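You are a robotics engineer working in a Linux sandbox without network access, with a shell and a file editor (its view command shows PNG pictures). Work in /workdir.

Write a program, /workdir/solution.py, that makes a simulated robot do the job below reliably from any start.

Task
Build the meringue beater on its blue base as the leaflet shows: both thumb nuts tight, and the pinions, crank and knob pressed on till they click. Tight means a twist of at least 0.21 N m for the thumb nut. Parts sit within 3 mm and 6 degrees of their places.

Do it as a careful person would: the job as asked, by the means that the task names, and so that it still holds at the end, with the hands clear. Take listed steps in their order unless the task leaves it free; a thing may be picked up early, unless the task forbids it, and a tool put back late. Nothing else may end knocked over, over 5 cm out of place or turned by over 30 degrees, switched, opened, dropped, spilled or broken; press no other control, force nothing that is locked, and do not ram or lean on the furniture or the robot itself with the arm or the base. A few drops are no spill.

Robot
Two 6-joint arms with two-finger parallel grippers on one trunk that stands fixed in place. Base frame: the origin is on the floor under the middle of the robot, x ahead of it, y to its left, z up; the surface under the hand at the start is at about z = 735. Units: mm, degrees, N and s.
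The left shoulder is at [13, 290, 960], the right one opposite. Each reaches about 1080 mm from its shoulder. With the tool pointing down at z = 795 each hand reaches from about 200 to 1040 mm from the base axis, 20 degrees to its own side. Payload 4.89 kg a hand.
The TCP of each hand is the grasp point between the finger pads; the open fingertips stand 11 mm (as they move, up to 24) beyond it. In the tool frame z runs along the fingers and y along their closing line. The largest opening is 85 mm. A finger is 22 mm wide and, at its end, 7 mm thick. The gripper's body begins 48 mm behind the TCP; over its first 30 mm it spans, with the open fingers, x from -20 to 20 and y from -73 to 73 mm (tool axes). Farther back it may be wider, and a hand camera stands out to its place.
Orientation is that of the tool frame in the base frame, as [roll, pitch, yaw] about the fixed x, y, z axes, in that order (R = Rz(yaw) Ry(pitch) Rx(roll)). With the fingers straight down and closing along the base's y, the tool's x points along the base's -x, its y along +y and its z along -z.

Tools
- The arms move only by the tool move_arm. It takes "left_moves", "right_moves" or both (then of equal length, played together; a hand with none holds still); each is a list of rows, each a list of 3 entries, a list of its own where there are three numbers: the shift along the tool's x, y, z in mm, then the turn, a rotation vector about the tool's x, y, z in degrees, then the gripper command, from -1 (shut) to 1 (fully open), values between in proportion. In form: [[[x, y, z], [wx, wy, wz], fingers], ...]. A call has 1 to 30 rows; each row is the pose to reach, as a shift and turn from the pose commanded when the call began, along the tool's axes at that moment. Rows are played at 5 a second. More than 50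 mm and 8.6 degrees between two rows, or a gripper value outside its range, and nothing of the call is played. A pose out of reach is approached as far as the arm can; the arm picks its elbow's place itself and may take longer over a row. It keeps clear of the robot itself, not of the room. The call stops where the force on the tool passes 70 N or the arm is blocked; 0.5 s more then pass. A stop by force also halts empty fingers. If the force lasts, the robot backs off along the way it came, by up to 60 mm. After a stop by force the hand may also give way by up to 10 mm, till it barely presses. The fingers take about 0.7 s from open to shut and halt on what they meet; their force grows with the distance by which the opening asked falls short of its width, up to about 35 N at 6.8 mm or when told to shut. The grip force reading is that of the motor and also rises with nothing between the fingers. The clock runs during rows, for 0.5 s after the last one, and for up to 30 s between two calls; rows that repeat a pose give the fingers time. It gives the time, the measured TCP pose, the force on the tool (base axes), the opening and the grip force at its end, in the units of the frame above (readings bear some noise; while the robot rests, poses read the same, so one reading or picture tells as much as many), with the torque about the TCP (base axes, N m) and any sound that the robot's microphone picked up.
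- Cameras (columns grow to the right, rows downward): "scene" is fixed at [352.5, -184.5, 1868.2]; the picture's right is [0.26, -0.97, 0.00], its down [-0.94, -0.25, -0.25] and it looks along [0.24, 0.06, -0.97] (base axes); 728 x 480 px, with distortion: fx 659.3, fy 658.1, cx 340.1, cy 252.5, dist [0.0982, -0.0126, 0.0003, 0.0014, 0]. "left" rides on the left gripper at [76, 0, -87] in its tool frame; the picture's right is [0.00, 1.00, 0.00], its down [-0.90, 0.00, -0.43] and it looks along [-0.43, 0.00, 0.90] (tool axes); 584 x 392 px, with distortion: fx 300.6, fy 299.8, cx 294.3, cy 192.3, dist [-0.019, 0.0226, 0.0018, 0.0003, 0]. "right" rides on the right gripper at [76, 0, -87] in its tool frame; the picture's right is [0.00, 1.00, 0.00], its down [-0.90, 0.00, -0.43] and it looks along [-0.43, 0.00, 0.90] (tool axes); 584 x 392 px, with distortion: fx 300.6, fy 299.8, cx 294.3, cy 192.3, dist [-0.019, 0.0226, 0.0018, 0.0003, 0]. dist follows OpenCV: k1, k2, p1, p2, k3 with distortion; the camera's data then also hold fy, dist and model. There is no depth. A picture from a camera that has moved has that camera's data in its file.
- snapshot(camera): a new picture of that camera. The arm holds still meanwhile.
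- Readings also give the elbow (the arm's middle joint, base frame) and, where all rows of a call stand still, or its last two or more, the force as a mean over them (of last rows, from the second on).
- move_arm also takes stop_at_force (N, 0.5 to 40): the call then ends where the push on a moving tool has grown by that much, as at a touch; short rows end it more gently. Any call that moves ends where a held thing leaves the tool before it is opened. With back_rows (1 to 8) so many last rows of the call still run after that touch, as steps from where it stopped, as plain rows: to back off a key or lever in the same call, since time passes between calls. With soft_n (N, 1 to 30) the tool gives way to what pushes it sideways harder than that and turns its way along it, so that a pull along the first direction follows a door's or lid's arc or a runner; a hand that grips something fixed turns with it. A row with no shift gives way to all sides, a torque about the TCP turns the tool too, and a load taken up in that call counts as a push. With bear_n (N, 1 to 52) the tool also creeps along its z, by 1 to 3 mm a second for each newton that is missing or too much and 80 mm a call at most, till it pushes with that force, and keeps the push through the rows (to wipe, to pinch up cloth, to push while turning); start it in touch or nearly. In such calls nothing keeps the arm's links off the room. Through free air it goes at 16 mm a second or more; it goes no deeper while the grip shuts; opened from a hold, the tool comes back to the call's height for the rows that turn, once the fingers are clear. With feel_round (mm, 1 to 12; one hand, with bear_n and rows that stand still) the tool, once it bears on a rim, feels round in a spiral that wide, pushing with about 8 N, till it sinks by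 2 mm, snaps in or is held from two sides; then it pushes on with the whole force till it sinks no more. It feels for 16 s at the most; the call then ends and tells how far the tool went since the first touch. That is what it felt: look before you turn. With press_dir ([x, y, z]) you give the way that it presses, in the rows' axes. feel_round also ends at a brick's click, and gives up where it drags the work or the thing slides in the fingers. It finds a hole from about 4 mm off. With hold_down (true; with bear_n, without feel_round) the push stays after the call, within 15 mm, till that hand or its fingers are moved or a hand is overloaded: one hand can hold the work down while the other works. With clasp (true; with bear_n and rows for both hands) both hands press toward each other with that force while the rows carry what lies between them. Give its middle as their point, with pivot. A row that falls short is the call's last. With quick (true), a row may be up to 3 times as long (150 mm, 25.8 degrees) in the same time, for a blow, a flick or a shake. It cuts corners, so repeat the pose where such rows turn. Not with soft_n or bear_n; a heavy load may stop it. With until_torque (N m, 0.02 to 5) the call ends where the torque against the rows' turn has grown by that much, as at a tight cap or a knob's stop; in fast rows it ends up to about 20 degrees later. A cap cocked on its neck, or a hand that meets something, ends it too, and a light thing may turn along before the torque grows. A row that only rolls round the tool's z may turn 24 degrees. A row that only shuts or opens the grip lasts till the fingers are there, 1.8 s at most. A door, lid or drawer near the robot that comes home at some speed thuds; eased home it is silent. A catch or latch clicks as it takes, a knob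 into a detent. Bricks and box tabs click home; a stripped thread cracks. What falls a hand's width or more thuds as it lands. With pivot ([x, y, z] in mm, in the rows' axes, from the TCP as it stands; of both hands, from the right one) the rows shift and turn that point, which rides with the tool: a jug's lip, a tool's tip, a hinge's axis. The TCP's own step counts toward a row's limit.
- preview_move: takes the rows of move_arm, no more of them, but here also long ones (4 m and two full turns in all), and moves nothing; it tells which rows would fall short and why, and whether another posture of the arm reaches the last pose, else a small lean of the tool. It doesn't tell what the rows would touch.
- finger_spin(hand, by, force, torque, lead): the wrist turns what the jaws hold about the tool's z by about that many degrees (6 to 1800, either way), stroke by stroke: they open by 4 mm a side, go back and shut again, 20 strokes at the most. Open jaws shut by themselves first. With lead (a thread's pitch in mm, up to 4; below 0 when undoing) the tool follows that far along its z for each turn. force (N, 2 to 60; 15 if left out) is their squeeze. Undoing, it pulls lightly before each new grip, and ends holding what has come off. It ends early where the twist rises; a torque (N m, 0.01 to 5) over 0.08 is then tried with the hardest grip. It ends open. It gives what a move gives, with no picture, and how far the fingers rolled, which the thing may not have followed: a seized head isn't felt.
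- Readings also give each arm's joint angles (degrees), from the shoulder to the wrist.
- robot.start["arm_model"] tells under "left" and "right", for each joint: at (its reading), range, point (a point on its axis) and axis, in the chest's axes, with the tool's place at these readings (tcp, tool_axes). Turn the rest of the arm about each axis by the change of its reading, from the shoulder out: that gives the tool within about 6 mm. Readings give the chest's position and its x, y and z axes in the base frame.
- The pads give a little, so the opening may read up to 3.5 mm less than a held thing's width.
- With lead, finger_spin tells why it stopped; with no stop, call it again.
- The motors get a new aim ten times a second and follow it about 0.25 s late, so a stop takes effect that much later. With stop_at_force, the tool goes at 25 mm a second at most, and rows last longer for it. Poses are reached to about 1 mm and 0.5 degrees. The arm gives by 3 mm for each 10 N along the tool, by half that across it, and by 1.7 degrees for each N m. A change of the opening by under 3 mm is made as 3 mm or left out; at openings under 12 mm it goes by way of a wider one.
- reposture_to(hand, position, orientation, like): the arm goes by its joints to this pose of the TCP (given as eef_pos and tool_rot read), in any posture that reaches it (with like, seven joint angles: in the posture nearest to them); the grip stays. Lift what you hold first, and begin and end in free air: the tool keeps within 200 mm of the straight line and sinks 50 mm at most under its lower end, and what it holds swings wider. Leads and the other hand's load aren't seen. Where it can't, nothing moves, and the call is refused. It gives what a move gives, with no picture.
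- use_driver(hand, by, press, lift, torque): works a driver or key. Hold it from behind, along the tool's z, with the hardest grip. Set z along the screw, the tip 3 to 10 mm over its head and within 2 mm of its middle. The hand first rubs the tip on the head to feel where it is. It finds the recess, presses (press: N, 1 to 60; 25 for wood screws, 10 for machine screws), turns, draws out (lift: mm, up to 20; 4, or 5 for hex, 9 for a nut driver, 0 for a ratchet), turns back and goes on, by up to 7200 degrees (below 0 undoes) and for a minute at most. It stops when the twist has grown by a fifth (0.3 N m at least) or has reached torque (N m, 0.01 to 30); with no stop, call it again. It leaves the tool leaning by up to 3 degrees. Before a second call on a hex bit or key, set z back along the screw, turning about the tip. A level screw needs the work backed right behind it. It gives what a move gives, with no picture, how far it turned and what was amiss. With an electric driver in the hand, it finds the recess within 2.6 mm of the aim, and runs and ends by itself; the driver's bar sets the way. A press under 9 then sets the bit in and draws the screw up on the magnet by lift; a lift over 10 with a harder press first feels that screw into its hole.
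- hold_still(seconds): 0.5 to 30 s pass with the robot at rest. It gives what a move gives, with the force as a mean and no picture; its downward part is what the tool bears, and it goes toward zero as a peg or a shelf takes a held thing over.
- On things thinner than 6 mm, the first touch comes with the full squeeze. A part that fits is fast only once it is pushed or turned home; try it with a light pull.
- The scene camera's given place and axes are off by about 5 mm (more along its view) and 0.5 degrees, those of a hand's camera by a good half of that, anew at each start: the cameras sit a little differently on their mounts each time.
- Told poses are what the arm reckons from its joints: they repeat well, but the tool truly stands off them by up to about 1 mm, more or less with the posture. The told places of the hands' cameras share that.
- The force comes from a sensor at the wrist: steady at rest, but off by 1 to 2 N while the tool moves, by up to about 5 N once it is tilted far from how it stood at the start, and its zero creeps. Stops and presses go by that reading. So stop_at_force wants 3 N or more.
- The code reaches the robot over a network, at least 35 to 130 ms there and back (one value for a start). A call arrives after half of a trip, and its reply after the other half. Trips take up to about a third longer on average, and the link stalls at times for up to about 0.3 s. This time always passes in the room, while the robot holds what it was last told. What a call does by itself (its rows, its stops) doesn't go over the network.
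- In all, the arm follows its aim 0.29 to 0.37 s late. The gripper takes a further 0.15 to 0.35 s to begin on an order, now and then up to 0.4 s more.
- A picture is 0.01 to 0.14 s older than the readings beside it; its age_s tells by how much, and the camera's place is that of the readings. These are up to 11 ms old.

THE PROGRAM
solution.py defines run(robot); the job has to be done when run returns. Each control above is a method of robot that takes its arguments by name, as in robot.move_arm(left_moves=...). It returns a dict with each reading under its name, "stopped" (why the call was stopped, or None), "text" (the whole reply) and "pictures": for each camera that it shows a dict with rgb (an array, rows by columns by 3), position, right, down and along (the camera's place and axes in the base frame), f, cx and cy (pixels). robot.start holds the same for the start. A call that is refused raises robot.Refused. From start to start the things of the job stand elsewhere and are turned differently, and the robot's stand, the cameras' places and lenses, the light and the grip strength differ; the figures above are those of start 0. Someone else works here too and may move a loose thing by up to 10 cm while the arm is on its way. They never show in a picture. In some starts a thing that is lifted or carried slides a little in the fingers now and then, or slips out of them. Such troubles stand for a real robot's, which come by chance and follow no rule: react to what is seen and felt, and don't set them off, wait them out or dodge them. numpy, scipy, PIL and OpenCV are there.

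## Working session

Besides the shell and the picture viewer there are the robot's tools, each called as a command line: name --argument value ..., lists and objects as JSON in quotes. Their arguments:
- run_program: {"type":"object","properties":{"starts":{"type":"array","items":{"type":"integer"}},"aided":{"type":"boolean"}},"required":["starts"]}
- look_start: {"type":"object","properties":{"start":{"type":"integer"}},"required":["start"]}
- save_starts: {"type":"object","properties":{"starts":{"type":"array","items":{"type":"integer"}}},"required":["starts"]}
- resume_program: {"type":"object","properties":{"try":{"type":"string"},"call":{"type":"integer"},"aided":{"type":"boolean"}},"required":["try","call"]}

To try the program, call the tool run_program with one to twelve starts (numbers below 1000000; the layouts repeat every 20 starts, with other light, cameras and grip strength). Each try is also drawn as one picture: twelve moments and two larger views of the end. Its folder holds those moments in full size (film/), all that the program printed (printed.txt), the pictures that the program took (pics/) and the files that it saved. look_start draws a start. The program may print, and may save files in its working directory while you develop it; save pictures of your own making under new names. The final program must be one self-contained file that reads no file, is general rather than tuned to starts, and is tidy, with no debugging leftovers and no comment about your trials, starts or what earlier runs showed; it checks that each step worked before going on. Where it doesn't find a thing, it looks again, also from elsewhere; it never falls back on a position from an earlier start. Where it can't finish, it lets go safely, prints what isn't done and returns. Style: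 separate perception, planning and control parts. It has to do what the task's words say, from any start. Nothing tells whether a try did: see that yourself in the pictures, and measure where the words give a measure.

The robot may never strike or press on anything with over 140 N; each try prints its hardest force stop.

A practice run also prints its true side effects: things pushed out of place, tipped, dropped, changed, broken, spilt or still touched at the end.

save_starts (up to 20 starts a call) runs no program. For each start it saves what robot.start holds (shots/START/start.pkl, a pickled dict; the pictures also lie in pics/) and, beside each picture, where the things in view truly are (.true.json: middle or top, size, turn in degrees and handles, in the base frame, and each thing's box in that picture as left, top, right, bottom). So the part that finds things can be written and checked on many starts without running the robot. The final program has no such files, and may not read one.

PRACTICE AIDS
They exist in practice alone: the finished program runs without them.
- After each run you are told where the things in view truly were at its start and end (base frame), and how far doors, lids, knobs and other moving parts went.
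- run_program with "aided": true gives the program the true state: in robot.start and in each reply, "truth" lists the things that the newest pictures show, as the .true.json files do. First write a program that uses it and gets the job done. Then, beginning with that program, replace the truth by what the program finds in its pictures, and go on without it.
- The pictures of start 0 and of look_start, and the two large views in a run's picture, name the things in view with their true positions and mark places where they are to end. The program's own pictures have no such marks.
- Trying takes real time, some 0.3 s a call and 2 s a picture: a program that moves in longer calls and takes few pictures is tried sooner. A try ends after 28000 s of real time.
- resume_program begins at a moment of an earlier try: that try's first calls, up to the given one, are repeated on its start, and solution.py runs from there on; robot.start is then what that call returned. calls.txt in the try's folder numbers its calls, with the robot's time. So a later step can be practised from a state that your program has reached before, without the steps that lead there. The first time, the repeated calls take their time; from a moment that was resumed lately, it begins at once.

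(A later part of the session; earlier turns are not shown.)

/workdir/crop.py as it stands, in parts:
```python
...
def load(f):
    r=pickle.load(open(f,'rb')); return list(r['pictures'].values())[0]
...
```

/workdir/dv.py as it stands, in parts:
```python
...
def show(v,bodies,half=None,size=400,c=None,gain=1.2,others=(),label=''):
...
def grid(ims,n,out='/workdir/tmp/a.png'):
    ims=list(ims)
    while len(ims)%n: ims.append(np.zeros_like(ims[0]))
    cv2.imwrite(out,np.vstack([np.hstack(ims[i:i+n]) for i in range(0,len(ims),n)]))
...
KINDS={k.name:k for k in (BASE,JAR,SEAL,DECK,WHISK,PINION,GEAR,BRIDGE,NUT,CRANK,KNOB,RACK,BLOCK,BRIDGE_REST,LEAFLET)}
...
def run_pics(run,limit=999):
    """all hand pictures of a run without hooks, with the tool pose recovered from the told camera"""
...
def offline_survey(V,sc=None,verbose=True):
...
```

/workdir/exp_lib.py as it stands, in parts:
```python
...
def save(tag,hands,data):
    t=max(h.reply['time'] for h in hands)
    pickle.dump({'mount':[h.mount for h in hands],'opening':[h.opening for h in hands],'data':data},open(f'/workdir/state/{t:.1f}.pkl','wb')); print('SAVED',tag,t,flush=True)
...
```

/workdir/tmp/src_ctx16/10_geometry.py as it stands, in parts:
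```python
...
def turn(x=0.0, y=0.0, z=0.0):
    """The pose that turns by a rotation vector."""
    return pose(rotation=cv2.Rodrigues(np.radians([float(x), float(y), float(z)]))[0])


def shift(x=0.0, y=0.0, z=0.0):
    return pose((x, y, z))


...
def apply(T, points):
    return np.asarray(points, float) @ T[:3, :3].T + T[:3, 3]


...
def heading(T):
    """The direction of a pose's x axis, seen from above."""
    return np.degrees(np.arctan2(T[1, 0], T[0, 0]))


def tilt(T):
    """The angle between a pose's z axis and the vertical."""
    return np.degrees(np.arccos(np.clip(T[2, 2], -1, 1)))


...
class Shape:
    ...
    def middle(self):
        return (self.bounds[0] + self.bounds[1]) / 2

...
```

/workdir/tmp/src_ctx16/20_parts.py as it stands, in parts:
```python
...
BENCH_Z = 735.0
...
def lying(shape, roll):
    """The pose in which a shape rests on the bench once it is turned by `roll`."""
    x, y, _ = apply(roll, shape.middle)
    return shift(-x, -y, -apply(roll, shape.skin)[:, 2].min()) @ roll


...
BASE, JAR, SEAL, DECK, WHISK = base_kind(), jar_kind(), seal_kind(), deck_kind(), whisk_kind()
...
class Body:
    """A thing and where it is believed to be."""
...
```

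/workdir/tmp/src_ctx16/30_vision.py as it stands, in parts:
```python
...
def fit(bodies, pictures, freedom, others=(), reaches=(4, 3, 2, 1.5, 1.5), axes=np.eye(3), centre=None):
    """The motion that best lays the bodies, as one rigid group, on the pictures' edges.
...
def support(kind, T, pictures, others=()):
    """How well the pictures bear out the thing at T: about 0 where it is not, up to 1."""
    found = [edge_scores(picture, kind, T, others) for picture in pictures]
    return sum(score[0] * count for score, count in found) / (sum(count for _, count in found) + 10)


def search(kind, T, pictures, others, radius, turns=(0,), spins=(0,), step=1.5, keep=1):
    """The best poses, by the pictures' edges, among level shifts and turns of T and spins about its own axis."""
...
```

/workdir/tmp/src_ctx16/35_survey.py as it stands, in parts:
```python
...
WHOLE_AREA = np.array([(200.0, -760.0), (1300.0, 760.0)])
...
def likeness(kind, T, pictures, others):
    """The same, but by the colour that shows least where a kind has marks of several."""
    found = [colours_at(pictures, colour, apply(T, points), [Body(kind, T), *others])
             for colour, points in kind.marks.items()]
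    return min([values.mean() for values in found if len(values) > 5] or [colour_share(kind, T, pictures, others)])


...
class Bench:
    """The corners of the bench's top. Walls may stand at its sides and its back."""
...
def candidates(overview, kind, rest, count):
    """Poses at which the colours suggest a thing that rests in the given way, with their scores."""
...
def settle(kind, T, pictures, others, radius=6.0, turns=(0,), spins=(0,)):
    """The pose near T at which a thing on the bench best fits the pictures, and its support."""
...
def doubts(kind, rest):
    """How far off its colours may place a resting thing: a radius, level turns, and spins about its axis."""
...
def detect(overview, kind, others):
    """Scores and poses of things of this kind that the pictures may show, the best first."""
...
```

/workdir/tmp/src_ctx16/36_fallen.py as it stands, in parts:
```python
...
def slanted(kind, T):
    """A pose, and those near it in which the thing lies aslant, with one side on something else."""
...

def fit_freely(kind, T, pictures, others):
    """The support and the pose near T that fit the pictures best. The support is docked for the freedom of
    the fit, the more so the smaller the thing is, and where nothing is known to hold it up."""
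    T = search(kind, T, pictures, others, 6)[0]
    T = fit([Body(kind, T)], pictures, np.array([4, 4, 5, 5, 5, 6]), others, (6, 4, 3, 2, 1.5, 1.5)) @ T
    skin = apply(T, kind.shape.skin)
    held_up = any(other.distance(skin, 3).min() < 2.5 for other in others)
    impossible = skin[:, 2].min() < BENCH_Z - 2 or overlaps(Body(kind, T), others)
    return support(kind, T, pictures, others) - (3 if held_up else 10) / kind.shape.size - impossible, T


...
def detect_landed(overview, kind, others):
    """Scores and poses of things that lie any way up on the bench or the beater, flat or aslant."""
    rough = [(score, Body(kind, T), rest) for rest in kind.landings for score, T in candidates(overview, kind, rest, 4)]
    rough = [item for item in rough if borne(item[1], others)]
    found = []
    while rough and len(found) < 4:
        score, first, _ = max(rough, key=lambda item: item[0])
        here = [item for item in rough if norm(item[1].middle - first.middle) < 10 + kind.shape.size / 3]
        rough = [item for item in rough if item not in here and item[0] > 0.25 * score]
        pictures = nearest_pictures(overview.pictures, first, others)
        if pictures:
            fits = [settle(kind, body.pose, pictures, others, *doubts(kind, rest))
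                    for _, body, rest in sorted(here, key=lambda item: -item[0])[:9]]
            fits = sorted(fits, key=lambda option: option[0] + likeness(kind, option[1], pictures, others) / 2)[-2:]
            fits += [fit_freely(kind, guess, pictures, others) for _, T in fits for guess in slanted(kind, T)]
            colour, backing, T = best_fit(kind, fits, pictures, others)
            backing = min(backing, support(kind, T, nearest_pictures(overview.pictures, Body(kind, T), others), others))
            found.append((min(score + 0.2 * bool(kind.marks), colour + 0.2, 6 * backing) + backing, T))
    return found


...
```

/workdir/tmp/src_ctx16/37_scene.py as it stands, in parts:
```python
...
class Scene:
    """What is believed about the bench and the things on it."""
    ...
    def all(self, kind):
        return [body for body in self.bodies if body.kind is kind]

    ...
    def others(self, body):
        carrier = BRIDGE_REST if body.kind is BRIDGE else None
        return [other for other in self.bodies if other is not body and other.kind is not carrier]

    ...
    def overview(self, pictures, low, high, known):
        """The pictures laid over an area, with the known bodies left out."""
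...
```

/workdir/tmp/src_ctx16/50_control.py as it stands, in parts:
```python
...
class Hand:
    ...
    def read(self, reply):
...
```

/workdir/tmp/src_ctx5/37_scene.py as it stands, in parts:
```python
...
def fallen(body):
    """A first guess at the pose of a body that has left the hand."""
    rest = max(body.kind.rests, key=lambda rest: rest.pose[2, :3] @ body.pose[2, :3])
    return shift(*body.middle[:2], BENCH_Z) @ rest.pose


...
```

```bash
cd /workdir && cat src/35_survey.py | head -c 16000
```

```text
# ----------------------------------------------------------------------------
# Perception, part 2: finding the bench and the things on it
# ----------------------------------------------------------------------------

CELL = 2.0
WHOLE_AREA = np.array([(200.0, -760.0), (1300.0, 760.0)])


def ramp(values, low, high):
    return np.clip((values - low) / (high - low), 0, 1)


@lru_cache(maxsize=8)
def colour_layers(picture):
    """How much each pixel has of each colour, judged against the colour of the bench's wood."""
    red, green, blue = np.moveaxis(np.log(picture.image + 6) - wood_colour(picture), 2, 0)
    cool, fresh = blue - red - 0.16 * ramp(green, 0.25, 0.6), green - red     # sunlit wood looks paler
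    blueness = ramp(cool, 0.55, 0.8)
    return {'blue': blueness, 'red': ramp(-fresh, 0.17, 0.3), 'yellow': ramp(fresh - 0.45 * cool, 0.07, 0.15),
            'grey': ramp(cool, 0.2, 0.38) * (1 - blueness), 'foreign': ramp(cool, 0.15, 0.3),
            'glass': picture.ridges / (picture.ridges + 10), 'wood': green, 'rough': green}


def wood_colour(picture):
    """The log colour of the bench in a picture: that of its warmest pixels, since even the floor may look warm."""
    pixels = np.log(picture.image[::3, ::3][picture.unmasked[::3, ::3] > 0] + 6)
    cool, fresh = pixels[:, 2] - pixels[:, 0], pixels[:, 1] - pixels[:, 0]
    warm = (cool < -0.33) & (fresh > -0.45) & (np.abs(fresh - 0.42 * cool) < 0.1)
    if warm.sum() < 300:
        return np.median(pixels, axis=0) + (0.2, 0, -0.3)
    return np.median(pixels[warm & (cool < np.percentile(cool[warm], 20) + 0.2)], axis=0)


def colours_at(pictures, colour, points, bodies):
    """How much of a colour the pictures show at those of the points that they see."""
    return np.concatenate([picture.sample(colour_layers(picture)[colour], picture.project(points)[None])[0]
                           [picture.visible(points, bodies)] for picture in pictures])


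def colour_share(kind, T, pictures, others):
    """How much of the visible skin of a thing at T shows its colour; 1 for kinds that have no clear one."""
    if kind.colour in ('glass', 'rough'):
        return 1.0
    return np.mean([0, *colours_at(pictures, kind.colour, apply(T, kind.shape.skin), [Body(kind, T), *others])])


def likeness(kind, T, pictures, others):
    """The same, but by the colour that shows least where a kind has marks of several."""
    found = [colours_at(pictures, colour, apply(T, points), [Body(kind, T), *others])
             for colour, points in kind.marks.items()]
    return min([values.mean() for values in found if len(values) > 5] or [colour_share(kind, T, pictures, others)])


def cover(picture, points):
    """The pixels within the convex outline of points, with a narrow margin."""
    local = (points - picture.eye) @ picture.camera[:3, :3]
    local, data = local[local[:, 2] > 20], picture.data
    mask = np.zeros((picture.height, picture.width), np.uint8)
    if len(local) > 2:
        pixels = local[:, :2] / local[:, 2:] * (data['f'], data['fy']) + (data['cx'], data['cy'])
        outline = cv2.convexHull(np.round(pixels).astype(np.int32))
        cv2.polylines(cv2.fillConvexPoly(mask, outline, 1), [outline], True, 1, 3)
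    return mask > 0


class Overview:
    """Pictures laid together on level planes over an area of the bench. Rows run along y."""

    def __init__(self, pictures, low, high):
        self.pictures, self.corner = pictures, np.array(low, float)
        self.blocks = np.ceil((high - self.corner) / (4 * CELL)).astype(int)
        self.layers = [colour_layers(picture) for picture in pictures]
        self.heights = [np.where(picture.unmasked > 0, -100, 1000).astype(np.float32) for picture in pictures]

    def point(self, row, column):
        return self.corner + CELL * (np.array([column, row]) + 0.5)

    def confine(self, bench):
        """Leaves out the pixels that show what lies beyond the bench."""
        x, y = np.meshgrid(*np.linspace(bench.low + 15, bench.high - 15, 60).T)
        for picture, heights in zip(self.pictures, self.heights):
            heights[~cover(picture, np.c_[x.ravel(), y.ravel(), np.full(x.size, BENCH_Z)])] = 1000

    def hide(self, body):
        """Notes how high a known body stands at the pixels that show it."""
        for (picture, heights), lump in product(zip(self.pictures, self.heights), body.kind.shape.lumps):
            if body.kind is not JAR:
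                points = apply(body.pose, lump)
                pixels = cover(picture, points)
                heights[pixels] = np.maximum(heights[pixels], points[:, 2].max() - BENCH_Z)

    def plane(self, colour, level, backdrop=0.0):
        """The mean of a colour over the pictures at a height, and where any picture shows that plane.
        What shows against known things taller than the backdrop does not count."""
        x, y = np.meshgrid(*(self.corner[i] + 4 * CELL * (np.arange(self.blocks[i]) + 0.5) for i in (0, 1)))
        points = np.dstack([x, y, np.full_like(x, BENCH_Z + level)])
        tallest = 200 if level > backdrop + 60 else backdrop        # high planes pass in front of most things
        total, weights = 0.0, 1e-6
        for picture, layers, heights in zip(self.pictures, self.layers, self.heights):
            sight = picture.eye - points
            worth = (400 / norm(sight)) ** 2 * unit(sight)[..., 2].clip(0, 1) ** 2
            worth *= sight @ picture.camera[:3, 2] < 0
            pixels, worth = (cv2.resize(grid.astype(np.float32), None, fx=4, fy=4)
                             for grid in (picture.project(points), worth))
            behind = picture.sample(heights, pixels, cv2.INTER_NEAREST)
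            free = picture.contains(pixels) & (behind < tallest)
            values = picture.sample(layers[colour], pixels)
            if colour == 'wood':
                values = off_grain(values)
            elif colour == 'rough':
                values, free = against_grain(values), cv2.erode(free.astype(np.uint8), np.ones((5, 3), np.uint8))
            total, weights = total + worth * free * values, weights + worth * free
        return (total / weights).astype(np.float32), weights > 0.02

    def colour_at(self, colour, points):
        """How well the pictures that have a table of points in view agree that they are of a colour."""
        total, count = 0.4 * np.log(0.05), 0.4
        for picture, layers, heights in zip(self.pictures, self.layers, self.heights):
            pixels = picture.project(points)
            behind = picture.sample(heights, pixels, cv2.INTER_NEAREST)
            free = picture.contains(pixels) & (BENCH_Z + behind < points[..., 2] + 3)
            total, count = total + free * np.log(0.08 + picture.sample(layers[colour], pixels)), count + free
        return np.exp(total / count)


def off_grain(brightness):
    """How far the brightness departs from that of the wood's grain, which runs down the columns."""
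    coarse = cv2.resize(brightness, None, fx=1, fy=0.25, interpolation=cv2.INTER_AREA)
    grain = cv2.resize(median_filter(coarse, size=(15, 1)), brightness.shape[::-1])
    return np.clip((brightness - grain) / 0.2, -1, 1)


def against_grain(brightness):
    """How much the brightness changes along the wood's grain."""
    return ramp(np.abs(cv2.Sobel(brightness, cv2.CV_32F, 0, 1)) / (8 * CELL), 0.004, 0.02)


@dataclass
class Bench:
    """The corners of the bench's top. Walls may stand at its sides and its back."""
    low: np.ndarray
    high: np.ndarray

    def to_edge(self, points):
        return np.minimum(points[..., :2] - self.low, self.high - points[..., :2]).min(-1)

    def to_walls(self, points):
        return np.minimum(points[..., 1] - self.low[1], (self.high - points[..., :2]).min(-1)) + 8


def find_bench(overview):
    foreign, seen = overview.plane('foreign', 0)
    wood = seen & (foreign < 0.5)
    limits = []
    for axis in (0, 1):
        kept = wood.sum(axis) > 0.2 * seen.sum(axis)
        runs, _ = label(kept)
        inside = np.flatnonzero(runs == np.bincount(runs, wood.sum(axis) * kept).argmax())
        limits.append(inside[[0, -1]])
    return Bench(*(overview.point(row, column) for column, row in zip(*limits)))


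@lru_cache(maxsize=None)
def stencil(kind, rest):
    """Weights that add up the colour on a resting thing and take off the colour round it."""
    halo = 9.0 if kind.colour == 'rough' else 0.0
    reach = norm(apply(rest.pose, kind.shape.skin)[:, :2]).max() + halo + 12
    span = np.arange(-int(reach / CELL), int(reach / CELL) + 1) * CELL
    x, y = np.meshgrid(span, span)
    body = Body(replace(kind, shape=rest.patch or kind.shape), rest.pose)
    gap = np.min([body.distance(np.c_[x.ravel(), y.ravel(), np.full(x.size, rest.level + dz)], 1.0)
                  for dz in np.linspace(-2, rest.depth, 3 + int(rest.depth / 4))], 0)
    apart = cv2.distanceTransform((gap >= 0.4).reshape(x.shape).astype(np.uint8), cv2.DIST_L2, 5) * CELL
    inside, around = apart <= halo / 2, (apart > halo + 2.5) & (apart < halo + 9)
    return (inside / inside.sum() - rest.contrast * around / around.sum()).astype(np.float32)


def candidates(overview, kind, rest, count):
    """Poses at which the colours suggest a thing that rests in the given way, with their scores."""
    plane, _ = overview.plane(kind.colour, rest.level, rest.backdrop)
    weights = stencil(kind, rest)
    middle = (len(weights) - 1) / 2
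    step = np.clip(np.degrees(3.5 / middle), 4, 20)
    turns = np.arange(0, rest.period, step) if rest.period > 60 else [0]
    best, angle = np.full((2, *plane.shape), -1, np.float32), np.zeros((2, *plane.shape))
    for degrees in turns:
        turned = cv2.warpAffine(weights, cv2.getRotationMatrix2D((middle, middle), -degrees, 1), weights.shape)
        score, half = cv2.filter2D(plane, -1, turned, borderType=cv2.BORDER_REPLICATE), int(degrees >= 180)
        angle[half][score > best[half]] = degrees
        best[half] = np.maximum(best[half], score)
    found, apart = [], max(9, int(middle / 2.5))
    for _ in range(count):
        half, row, column = np.unravel_index(best.argmax(), best.shape)
        T = shift(*overview.point(row, column), BENCH_Z) @ turn(z=angle[half, row, column]) @ rest.pose
        found.append((float(best.max()), T))
        best[half, max(row - apart, 0):row + apart + 1, max(column - apart, 0):column + apart + 1] = -1
    return found


def nearest_pictures(pictures, body, others, count=3):
    """The pictures that show most of a body."""
    skin = apply(body.pose, body.kind.shape.skin[::len(body.kind.shape.skin) // 40 + 1])
    worth = np.array([picture.visible(skin, others).mean() / norm(picture.eye - body.middle) for picture in pictures])
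    return [pictures[i] for i in np.argsort(-worth)[:count] if worth[i] > 0.25 * worth.max()]


def resting_freedom(kind, T):
    """How far a thing that rests on the bench may be off a pose. A lying whisk may be propped up."""
    return np.array([4, 4, 1, 3, 3, 6] if kind is WHISK and tilt(T) > 20 else [4, 4, 0.15, 0.1, 0.1, 6])


def settle(kind, T, pictures, others, radius=6.0, turns=(0,), spins=(0,)):
    """The pose near T at which a thing on the bench best fits the pictures, and its support."""
    fits = []
    for guess in search(kind, T, pictures, others, radius, turns, spins, keep=2):
        fitted = fit([Body(kind, guess)], pictures, resting_freedom(kind, T), others) @ guess
        fits.append((support(kind, fitted, pictures, others), fitted))
    return max(fits, key=lambda result: result[0])


def overlaps(body, others):
    """Whether a body would lie in another one, not just on it, or under the leaning leaflet."""
    body = Body(body.kind, shift(z=2.5) @ body.pose)
    for other in others:
        if other.kind is LEAFLET and other.distance(body.middle + np.outer(np.arange(0, 270, 10), UP)).min() < 14:
            return True
        for a, b in ((body, other), (other, body)):
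            if (b.distance(apply(a.pose, a.kind.shape.skin), 0) < 0.5).mean() > 0.12:
                return True
    return False


def doubts(kind, rest):
    """How far off its colours may place a resting thing: a radius, level turns, and spins about its axis."""
    if kind.colour == 'rough':
        return 10, np.arange(0, rest.period or 1, 20), (0,)
    if rest.period <= 60:
        return 6, np.arange(0, rest.period or 1, 4), (0,)
    if kind is GEAR:
        return 8, np.arange(-40, 41, 8), np.arange(0, 60, 4)
    if kind in (PINION, NUT):
        return 6, np.arange(0, 360, 15), np.arange(0, kind.rests[0].period or 1, 8)
    span = np.degrees(16 / (len(stencil(kind, rest)) * CELL))
    return 6, np.linspace(-span, span, 5), (0,)


def detect(overview, kind, others):
    """Scores and poses of things of this kind that the pictures may show, the best first."""
    rough = [(score, T, rest) for rest in kind.rests for score, T in candidates(overview, kind, rest, 6)]
    rough = sorted((item for item in rough if not overlaps(Body(kind, item[1]), others)), key=lambda item: -item[0])
    found = []
    for score, T, rest in rough[:8]:
        pictures = nearest_pictures(overview.pictures, Body(kind, T), others)
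        if not pictures or score < 0.5 * rough[0][0] and sum(total > kind.sure for total, _ in found) >= kind.count:
            continue
        backing, T = settle(kind, T, pictures, others, *doubts(kind, rest))
        found.append((score + backing, T))
    return sorted(found, key=lambda item: -item[0])


def front_evidence(base, pictures, others):
    """Above zero where the white FRONT label shows on the base's -y side, below zero on the other."""
    x, y = (grid.ravel() for grid in np.meshgrid(np.arange(-36, 36.1, 1.5), np.arange(58, 62.6, 1.5)))
    evidence = 0.0
    for side in (-1, 1):
        points, contrasts = apply(base.pose, np.c_[x, side * y, np.full(len(x), 15.0)]), []
        for picture in pictures:
            seen = picture.visible(points, [base] + others)
            red = np.log(picture.sample(picture.image, picture.project(points)[None])[0, :, 0] + 6)
            text, plain = red[seen & (np.abs(x) < 14)], red[seen & (np.abs(x) > 21)]
            if min(len(text), len(plain)) > 30:
                contrasts.append(text.mean() - np.median(plain))
        evidence -= side * (np.median(contrasts) - 0.12 if contrasts else 0)
    return evidence
```

```bash
cd /workdir && cat > j1.py <<'E'
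from dv import *
V=run_pics('048_start390',40); N={v.n:v for v in V}
sc=offline_survey(V[:6],verbose=False)
for b in sc.bodies: print(b.kind.name,b.middle,round(heading(b.pose)))
pickle.dump((sc.bench.low,sc.bench.high,[(b.kind.name,b.pose) for b in sc.bodies]),open('tmp/s390.pkl','wb'))
jar=sc.all(JAR)[0]; others=sc.others(jar)
P=[N[k] for k in (51,54,61,63,66,68)]
best=[]
for az in range(0,360,30):
  for tl in (12,22,32):
    T=shift(560,-81,802)@turn(z=az)@turn(y=tl)@shift(z=-56)
    T=fit([Body(JAR,T)],P,np.array([4,4,5,8,8,6]),others,(10,8,6,4,3,2,1.5,1.5))@T
    best.append((support(JAR,T,P,others),T))
best.sort(key=lambda o:-o[0])
for s,T in best[:5]: print(round(s,2),Body(JAR,T).middle,tilt(T),T[:3,2],apply(T,JAR.shape.skin)[:,2].min())
T=best[0][1]; np.save('tmp/jar390.npy',T)
grid([show(v,[Body(JAR,T)],130,400) for v in P],3)
E
time python3 j1.py
```

```text
leaflet [900.97 -39.6  868.79] -90
base [653.93 -58.11 830.15] 89
deck [ 736.91 -290.71  751.46] -86
rack [685.37 305.14 799.87] 90
seal [745.58 156.25 740.73] -1
gear [ 428.59 -380.81  762.99] 3
bridge rest [ 617.03 -292.87  742.73] -89
bridge [ 622.72 -292.88  753.73] -89
jar [574.9  157.18 790.88] 1
nut [416.75 201.55 743.01] 0
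nut [ 419.91 -203.46  743.01] 0
pinion [771.73  17.37 742.89] 0
pinion [551.42  -9.07 742.88] 25
whisk [817.91 218.29 805.09] -1
whisk [763.33 336.33 805.11] 0
crank [ 501.57 -339.26  743.89] -85
block [ 536.55 -225.25  743.73] 0
0.38 [560.65 -80.65 802.61] 15.90565115712201 [-0.27 -0.03  0.96] 735.1926713066806
0.38 [560.68 -80.64 802.63] 15.925696073735804 [-0.27 -0.03  0.96] 735.2045276824675
0.38 [560.68 -80.64 802.63] 15.929396690613999 [-0.27 -0.03  0.96] 735.2044837482408
0.38 [560.62 -80.66 802.57] 15.878970494515558 [-0.27 -0.03  0.96] 735.1643127101363
0.38 [560.66 -80.64 802.62] 15.92240974236106 [-0.27 -0.03  0.96] 735.2066416438531
real	0m30.280s
user	0m29.664s
sys	0m0.574s
```

View /workdir/tmp/a.png

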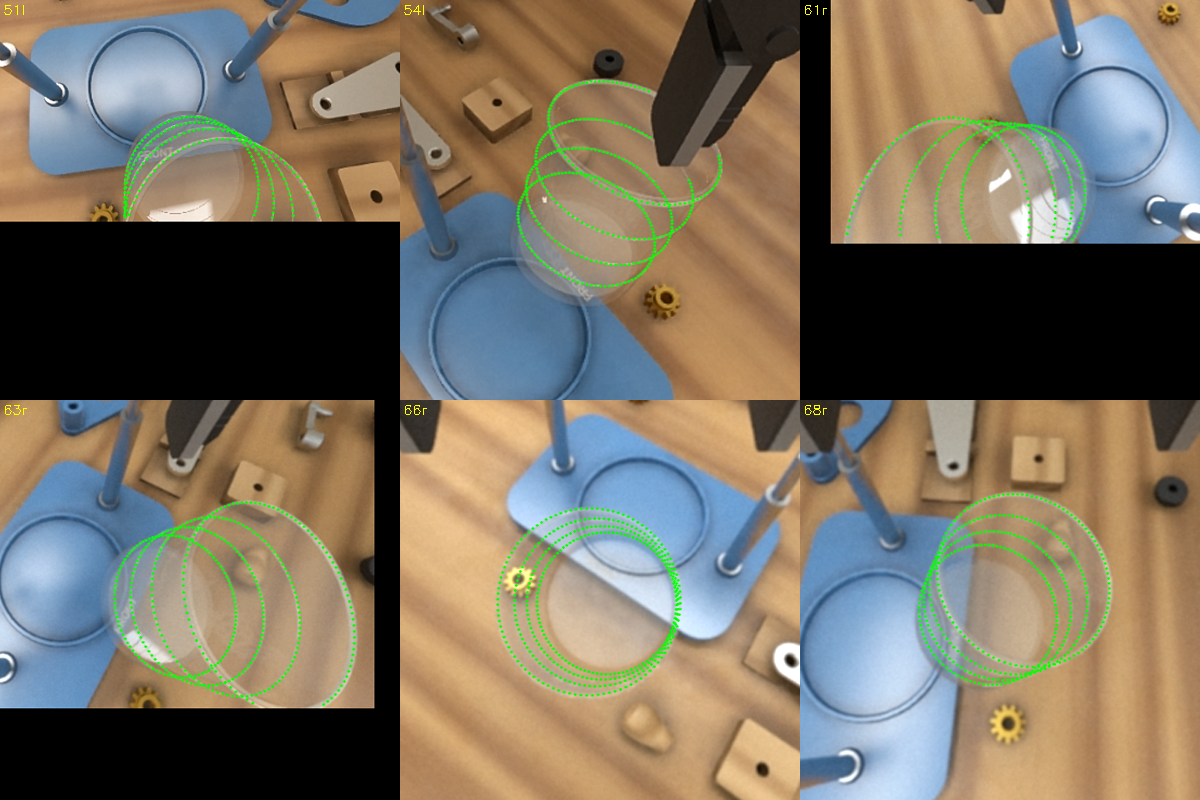

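```bash
cd /workdir && sed -n '/^def outline_in/,/^def find_mount/p' src/30_vision.py | head -c 9000; grep -n "ridges" -A8 src/30_vision.py | head -50
```

```text
def outline_in(picture, kind, T, others=(), limit=600):
    """Those edge points of a thing at T that the picture shows, and their directions, in its own frame."""
    points, tangents = kind.shape.edges(apply(inverse(T), picture.eye))
    keep = np.unique(np.linspace(0, len(points) - 1, min(len(points), limit)).astype(int))
    points, tangents = points[keep], tangents[keep]
    seen = picture.visible(apply(T, points), [Body(kind, T)] + list(others))
    return points[seen], tangents[seen]


def edge_rows(picture, points, tangents, centre, reach, ridge=False):
    """Least-squares rows: how a shift and a turn about `centre` would move points onto their edges."""
    pixels, normals = picture.normals(points, tangents)
    offset, weight = picture.find_edges(pixels, normals, reach, ridge)
    slope = np.stack([((picture.project(points + 0.05 * axis) - pixels) * normals).sum(1) / 0.05
                      for axis in np.eye(3)], 1)
    return np.c_[slope, np.radians(np.cross(points - centre, slope))], offset, weight


def robust_step(rows, offset, weight, reach, stiffness, pull):
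    """The step that best meets the edges, outliers aside, against a prior that pulls back."""
    step = np.zeros(6)
    for width in (reach, reach / 2, reach / 3):
        w = weight / (1 + ((offset - rows @ step) / width) ** 2) ** 2 / 0.7 ** 2
        step = np.linalg.solve(rows.T @ (rows * w[:, None]) + stiffness, rows.T @ (w * offset) + stiffness @ pull)
    return step


def fit(bodies, pictures, freedom, others=(), reaches=(4, 3, 2, 1.5, 1.5), axes=np.eye(3), centre=None):
    """The motion that best lays the bodies, as one rigid group, on the pictures' edges.

    freedom: how far they may be off, as three shifts and three turns along `axes`."""
    frame = np.kron(np.eye(2), axes)
    stiffness = frame @ np.diag(1 / np.maximum(freedom, 1e-3) ** 2) @ frame.T
    centre = bodies[0].middle if centre is None else centre
    motion, outlines = pose(), []
    for index, reach in enumerate(reaches):
        if index % 2 == 0:
            moved = [Body(b.kind, motion @ b.pose) for b in bodies]
            outlines = [(picture, body, *outline_in(picture, body.kind, now.pose,
                                                    [b for b in moved if b is not now] + list(others)))
                        for picture in pictures for body, now in zip(bodies, moved)]
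        here = apply(motion, centre)
        found = [edge_rows(picture, apply(motion @ body.pose, points), tangents @ (motion @ body.pose)[:3, :3].T,
                           here, reach, body.kind is JAR)
                 for picture, body, points, tangents in outlines if len(points)]
        if not found:
            break
        pull = -np.r_[here - centre, rotation_vector(motion)]
        step = robust_step(*(np.concatenate(column) for column in zip(*found)), reach, stiffness, pull)
        motion = shift(*step[:3]) @ about(here, turn(*step[3:])) @ motion
    return motion


def agreement(directions, normals):
    """How well each row of sampled edge directions agrees with the expected normals."""
    nx, ny = normals.T
    return (directions[..., 0] * (nx * nx - ny * ny) + directions[..., 1] * 2 * nx * ny).mean(1)


def edge_scores(picture, kind, T, others=(), shifts=np.zeros((1, 3)), blur=0.0, limit=600):
    """How well the picture's edges bear out the thing at each shift from T, and from how many points."""
    points, tangents = outline_in(picture, kind, T, others, limit)
    if len(points) < 8:
        return np.zeros(len(shifts)), 0
    points = apply(T, points)
    pixels, normals = picture.normals(points, tangents @ T[:3, :3].T)
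    slopes = np.stack([picture.project(points + axis) - pixels for axis in np.eye(3)])
    pixels = pixels + np.tensordot(shifts, slopes, 1)
    layer = picture.ridges if kind is JAR else picture.directions
    values = picture.sample(cv2.GaussianBlur(layer, (0, 0), blur) if blur else layer, pixels)
    if kind is JAR:
        return (values / (values + 10)).mean(1), len(points)
    return agreement(values, normals), len(points)


def support(kind, T, pictures, others=()):
    """How well the pictures bear out the thing at T: about 0 where it is not, up to 1."""
    found = [edge_scores(picture, kind, T, others) for picture in pictures]
    return sum(score[0] * count for score, count in found) / (sum(count for _, count in found) + 10)


def search(kind, T, pictures, others, radius, turns=(0,), spins=(0,), step=1.5, keep=1):
    """The best poses, by the pictures' edges, among level shifts and turns of T and spins about its own axis."""
    grid = np.arange(-int(radius / step), int(radius / step) + 1) * step
    shifts = np.array([(x, y, 0) for x in grid for y in grid if np.hypot(x, y) <= radius + 1e-6])
    results = []
    for angle, spin in product(turns, spins):
        turned = about(apply(T, kind.shape.middle), turn(z=angle)) @ T @ turn(z=spin)
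        found = [edge_scores(picture, kind, turned, others, shifts, 0.8, 260) for picture in pictures]
        scores = sum(score * count for score, count in found) / (sum(count for _, count in found) + 10)
        results.append((scores.max(), shift(*shifts[scores.argmax()]) @ turned))
    return [T for _, T in sorted(results, key=lambda result: -result[0])[:keep]]


def pad_edges():
    """Points and directions of the edges of the fully open finger pads, in the tool frame."""
    segments = [((11, 43.96, -24), (11, 43.96, 6)), ((11, 49.04, -24), (11, 49.04, 0)),
                ((-11, 42.56, -22), (-11, 42.56, 5)), ((-6, 42.56, 10.93), (6, 42.56, 10.93)),
                ((11, 44.6, 7.28), (11, 48.4, 7.28)), ((11, 44.6, -26.59), (11, 48.4, -26.59))]
    points, tangents = [], []
    for segment, count in zip(segments, (16, 14, 16, 10, 8, 8)):
        for side in (1, -1):
            a, b = np.array(segment) * (1, side, 1)
            points.append(np.linspace(a, b, count))
            tangents.append(np.tile(unit(b - a), (count, 1)))
    return np.vstack(points), np.vstack(tangents)


def find_mount(shots):
71:    def ridges(self):
72-        """Thin bright lines, as on the jar."""
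73-        bright = self.image[..., 1:].mean(2)
74-        return bright - cv2.morphologyEx(bright, cv2.MORPH_OPEN, np.ones((7, 7), np.uint8))
75-
76-    @cached_property
77-    def directions(self):
78-        """At each pixel, the doubled direction of an edge there, as a vector of length below one."""
79-        gx, gy = (cv2.Sobel(self.image, cv2.CV_32F, *order) / 8 for order in ((1, 0), (0, 1)))
--
93:        layer = self.ridges if ridge else self.image
94-        profile = sum(self.sample(layer, line + k * side, cv2.INTER_CUBIC) for k in (-1, 0, 1)) / 3
95-        strength = profile[:, 2:-2] if ridge else norm(profile[:, 4:] - profile[:, :-4])
96-        offsets = offsets[3:-3]
97-        before, here, after = strength[:, :-2], strength[:, 1:-1], strength[:, 2:]
98-        merit = np.where((here >= before) & (here > after), np.minimum(here, 25 + here / 4), 0)
99-        merit = merit * np.exp(-(offsets / reach) ** 2)
100-        rows, best = np.arange(len(pixels)), merit.argmax(1)
101-        a, b, c = before[rows, best], here[rows, best], after[rows, best]
--
174:    layer = picture.ridges if kind is JAR else picture.directions
175-    values = picture.sample(cv2.GaussianBlur(layer, (0, 0), blur) if blur else layer, pixels)
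176-    if kind is JAR:
177-        return (values / (values + 10)).mean(1), len(points)
178-    return agreement(values, normals), len(points)
179-
180-
181-def support(kind, T, pictures, others=()):
182-    """How well the pictures bear out the thing at T: about 0 where it is not, up to 1."""
```

```bash
cd /workdir && cat > j2.py <<'E'
from dv import *
V=run_pics('048_start390',45); N={v.n:v for v in V}
lo,hi,B=pickle.load(open('tmp/s390.pkl','rb')); sc=Scene(); sc.bench=Bench(lo,hi); sc.bodies=[Body(KINDS[k],T,k=='base') for k,T in B]
jar=sc.all(JAR)[0]; others=sc.others(jar); sc.fallen.add(JAR)
print([v.name for v in V])
for ids,c in (((51,54),(654,-58)),((61,63),(654,-58)),((66,68),(654,-58)),((72,74,76,82,84,87),None),((89,92),(560,-80)),((96,98,100,106,108,110),None)):
    P=[N[k] for k in ids]; t=time.time()
    ov=sc.overview(P,*((np.array(c)-190,np.array(c)+190) if c else WHOLE_AREA),others)
    print(ids)
    for rest in JAR.landings: print('   ',rest.level,[(round(s,2),Body(JAR,T).middle.round().tolist()) for s,T in candidates(ov,JAR,rest,3)])
    for s,T in sc.detect(ov,JAR,others): print('  ->',round(s,2),Body(JAR,T).middle,round(tilt(T)),round(support(JAR,T,P,others),2))
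    print('  t',round(time.time()-t,1))
E
time python3 j2.py
```

```text
['3l', '6l', '8l', '12r', '14r', '17r', '20r', '22r', '26l', '29l', '32l', '41l', '47l', '51l', '54l', '61r', '63r', '66r', '68r', '72l', '74l', '76l', '82r', '84r', '87r', '89r', '92r', '96l', '98l', '100l', '106r', '108r', '110r', '114l', '122r', '126l', '128l', '130l', '133l', '135l', '140r', '142r', '145r', '147r', '149r']
(51, 54)
    110.5 [(0.13, [547.0, -87.0, 791.0]), (0.08, [523.0, -247.0, 791.0]), (0.07, [729.0, 35.0, 791.0])]
    125.3 [(0.16, [545.0, -83.0, 806.0]), (0.07, [571.0, -85.0, 806.0]), (0.07, [719.0, 23.0, 806.0])]
    251.0 [(0.06, [629.0, -35.0, 932.0]), (0.05, [659.0, -39.0, 932.0]), (0.04, [627.0, -61.0, 932.0])]
    97.5 [(0.19, [549.0, -91.0, 785.0]), (0.15, [487.0, -143.0, 785.0]), (0.15, [537.0, -247.0, 785.0])]
    112.3 [(0.18, [547.0, -247.0, 800.0]), (0.18, [547.0, -247.0, 800.0]), (0.17, [563.0, -85.0, 800.0])]
    238.0 [(0.1, [647.0, -89.0, 926.0]), (0.1, [647.0, -89.0, 926.0]), (0.09, [727.0, -75.0, 926.0])]
  -> 0.44 [544.47 -82.74 805.79] 0 0.25
  -> 0.34 [ 482.62 -138.29  784.99] 90 0.18
  -> 0.2 [716.99  25.18 804.4 ] 6 0.14
  t 3.6
(61, 63)
    110.5 [(0.17, [553.0, -89.0, 791.0]), (0.1, [717.0, -223.0, 791.0]), (0.07, [627.0, 135.0, 791.0])]
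    125.3 [(0.18, [563.0, -79.0, 806.0]), (0.09, [713.0, 85.0, 806.0]), (0.08, [715.0, -203.0, 806.0])]
    251.0 [(0.03, [587.0, -65.0, 932.0]), (0.02, [669.0, -103.0, 932.0]), (0.02, [653.0, -25.0, 932.0])]
    97.5 [(0.21, [619.0, 135.0, 785.0]), (0.21, [619.0, 135.0, 785.0]), (0.19, [697.0, 127.0, 785.0])]
    112.3 [(0.2, [649.0, -247.0, 800.0]), (0.18, [675.0, -247.0, 800.0]), (0.18, [617.0, 123.0, 800.0])]
    238.0 [(0.05, [623.0, -33.0, 926.0]), (0.05, [623.0, -33.0, 926.0]), (0.05, [583.0, -43.0, 926.0])]
  -> 0.57 [560.63 -80.76 802.37] 16 0.4
  -> 0.36 [ 492.82 -147.35  785.01] 90 0.16
  -> 0.35 [622.08 124.83 784.99] 90 0.13
  -> 0.31 [717.08  81.58 800.7 ] 7 0.12
  t 2.7
(66, 68)
    110.5 [(0.19, [547.0, -83.0, 791.0]), (0.1, [743.0, 45.0, 791.0]), (0.08, [697.0, 131.0, 791.0])]
    125.3 [(0.18, [547.0, -83.0, 806.0]), (0.09, [735.0, 37.0, 806.0]), (0.07, [665.0, 75.0, 806.0])]
    251.0 [(0.06, [569.0, -125.0, 932.0]), (0.06, [585.0, -157.0, 932.0]), (0.04, [553.0, -65.0, 932.0])]
    97.5 [(0.15, [713.0, 115.0, 785.0]), (0.15, [689.0, 135.0, 785.0]), (0.14, [729.0, 95.0, 785.0])]
    112.3 [(0.18, [697.0, 101.0, 800.0]), (0.18, [677.0, 123.0, 800.0]), (0.17, [469.0, -247.0, 800.0])]
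    238.0 [(0.08, [475.0, -99.0, 926.0]), (0.08, [475.0, -99.0, 926.0]), (0.08, [627.0, 23.0, 926.0])]
  -> 0.41 [552.2  -83.3  798.22] 6 0.24
  -> 0.34 [733.43  94.07 785.  ] 90 0.17
  -> 0.2 [623.74  29.9  935.78] 83 0.14
  t 3.7
(72, 74, 76, 82, 84, 87)
    110.5 [(0.16, [544.0, -82.0, 791.0]), (0.1, [478.0, -96.0, 791.0]), (0.09, [572.0, -88.0, 791.0])]
    125.3 [(0.12, [534.0, -84.0, 806.0]), (0.1, [562.0, -88.0, 806.0]), (0.09, [576.0, -284.0, 806.0])]
    251.0 [(0.1, [652.0, 368.0, 932.0]), (0.09, [622.0, -294.0, 932.0]), (0.09, [622.0, -264.0, 932.0])]
    97.5 [(0.24, [478.0, -80.0, 785.0]), (0.24, [478.0, -78.0, 785.0]), (0.24, [558.0, -82.0, 785.0])]
    112.3 [(0.23, [468.0, -84.0, 800.0]), (0.23, [470.0, -82.0, 800.0]), (0.22, [548.0, -84.0, 800.0])]
    238.0 [(0.24, [400.0, 386.0, 926.0]), (0.24, [428.0, 328.0, 926.0]), (0.24, [396.0, -334.0, 926.0])]
  -> 0.48 [561.48 -78.72 806.47] 12 0.25
  -> 0.44 [543.46 -82.76 791.  ] 0 0.2
  -> 0.15 [360.1  159.19 798.95] 13 0.09
  t 8.2
(89, 92)
    110.5 [(0.13, [547.0, -83.0, 791.0]), (0.06, [673.0, 59.0, 791.0]), (0.06, [433.0, 59.0, 791.0])]
    125.3 [(0.16, [547.0, -81.0, 806.0]), (0.08, [635.0, 113.0, 806.0]), (0.08, [611.0, 57.0, 806.0])]
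    251.0 [(0.04, [569.0, -69.0, 932.0]), (0.03, [539.0, -83.0, 932.0]), (0.03, [659.0, -97.0, 932.0])]
    97.5 [(0.17, [493.0, 113.0, 785.0]), (0.17, [493.0, 113.0, 785.0]), (0.12, [545.0, 113.0, 785.0])]
    112.3 [(0.2, [525.0, 113.0, 800.0]), (0.2, [525.0, 113.0, 800.0]), (0.15, [445.0, 99.0, 800.0])]
    238.0 [(0.06, [569.0, -59.0, 926.0]), (0.06, [569.0, -59.0, 926.0]), (0.06, [621.0, -65.0, 926.0])]
  -> 0.38 [546.33 -82.65 806.16] 2 0.23
  -> 0.26 [544.63 118.09 785.  ] 90 0.08
  -> 0.16 [616.15  55.76 805.79] 0 0.08
  -> 0.15 [433.97  63.77 791.  ] 0 0.08
  t 3.2
(96, 98, 100, 106, 108, 110)
    110.5 [(0.13, [512.0, -326.0, 791.0]), (0.1, [460.0, -358.0, 791.0]), (0.1, [462.0, -396.0, 791.0])]
    125.3 [(0.11, [504.0, -322.0, 806.0]), (0.11, [452.0, -358.0, 806.0]), (0.09, [546.0, -82.0, 806.0])]
    251.0 [(0.09, [410.0, -102.0, 932.0]), (0.09, [718.0, 150.0, 932.0]), (0.08, [582.0, -188.0, 932.0])]
    97.5 [(0.25, [494.0, -328.0, 785.0]), (0.25, [494.0, -342.0, 785.0]), (0.22, [662.0, 334.0, 785.0])]
    112.3 [(0.19, [656.0, 334.0, 800.0]), (0.19, [606.0, 332.0, 800.0]), (0.19, [486.0, -322.0, 800.0])]
    238.0 [(0.22, [440.0, -52.0, 926.0]), (0.21, [414.0, 100.0, 926.0]), (0.21, [440.0, -50.0, 926.0])]
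  -> 0.35 [665.3  317.32 786.08] 91 0.14
  -> 0.28 [ 457.75 -401.91  797.05] 8 0.2
  -> 0.22 [ 414.36 -325.59  790.99] 0 0.12
  t 8.6
real	0m31.743s
user	0m31.439s
sys	0m0.479s
```

```bash
cd /workdir && python3 - <<'E'
p='src/36_fallen.py'; s=open(p).read()
s=s.replace('''def fit_freely(kind, T, pictures, others):''','''def leaning_jars(T, pictures, others):
    """For several leans, the best pose near an upright one in which the jar has one side of its foot on something."""
    return [search(JAR, shift(*T[:2, 3], BENCH_Z) @ lying(JAR.shape, turn(y=lean)), pictures, others,
                   8 + lean, np.arange(0, 360, 240 / lean))[0] for lean in (9, 13, 17, 21)]


def fit_freely(kind, T, pictures, others):''')
s=s.replace('''            fits = [settle(kind, body.pose, pictures, others, *doubts(kind, rest))
                    for _, body, rest in sorted(here, key=lambda item: -item[0])[:9]]
            fits = sorted(fits, key=lambda option: option[0] + likeness(kind, option[1], pictures, others) / 2)[-2:]
            fits += [fit_freely(kind, guess, pictures, others) for _, T in fits for guess in slanted(kind, T)]
''','''            fits = [settle(kind, body.pose, pictures, others, *doubts(kind, rest))
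                    for _, body, rest in sorted(here, key=lambda item: -item[0])[:9]]
            fits.sort(key=lambda option: option[0] + likeness(kind, option[1], pictures, others) / 2)
            guesses = [guess for _, T in fits[-2:] for guess in slanted(kind, T)]
            for T in [T for _, T in fits if kind is JAR and tilt(T) < 5][-1:]:
                guesses += leaning_jars(T, pictures, others)
            fits = fits[-2:] + [fit_freely(kind, guess, pictures, others) for guess in guesses]
''')
open(p,'w').write(s)
E
sed -i "s/^    for rest in JAR.landings: print/    if 0: print/" j2.py; time python3 j2.py
```

```text
['3l', '6l', '8l', '12r', '14r', '17r', '20r', '22r', '26l', '29l', '32l', '41l', '47l', '51l', '54l', '61r', '63r', '66r', '68r', '72l', '74l', '76l', '82r', '84r', '87r', '89r', '92r', '96l', '98l', '100l', '106r', '108r', '110r', '114l', '122r', '126l', '128l', '130l', '133l', '135l', '140r', '142r', '145r', '147r', '149r']
(51, 54)
  -> 0.63 [561.34 -80.54 803.53] 16 0.46
  -> 0.34 [ 482.62 -138.29  784.99] 90 0.18
  -> 0.2 [716.06  25.91 799.37] 6 0.15
  t 5.7
(61, 63)
  -> 0.57 [560.62 -80.73 802.39] 16 0.4
  -> 0.41 [639.63 135.66 806.39] 22 0.25
  -> 0.36 [ 492.82 -147.35  785.01] 90 0.16
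  -> 0.33 [734.88  83.41 803.86] 20 0.14
  t 4.3
(66, 68)
  -> 0.48 [560.17 -80.65 801.82] 16 0.31
  -> 0.34 [733.43  94.07 785.  ] 90 0.17
  -> 0.2 [623.74  29.9  935.78] 83 0.14
  t 5.6
(72, 74, 76, 82, 84, 87)
  -> 0.53 [558.   -80.67 804.03] 16 0.31
  -> 0.53 [557.96 -80.68 804.07] 16 0.31
  -> 0.15 [360.1  159.19 798.95] 13 0.09
  t 5.6
(89, 92)
  -> 0.51 [560.34 -81.18 802.51] 16 0.36
  -> 0.26 [544.63 118.09 785.  ] 90 0.08
  -> 0.16 [616.15  55.76 805.79] 0 0.08
  -> 0.15 [433.97  63.77 791.  ] 0 0.08
  t 4.7
(96, 98, 100, 106, 108, 110)
  -> 0.35 [665.3  317.32 786.08] 91 0.14
  -> 0.28 [ 457.75 -401.91  797.05] 8 0.2
  -> 0.22 [ 414.36 -325.59  790.99] 0 0.12
  t 6.6
real	0m34.255s
user	0m34.421s
sys	0m0.811s
```

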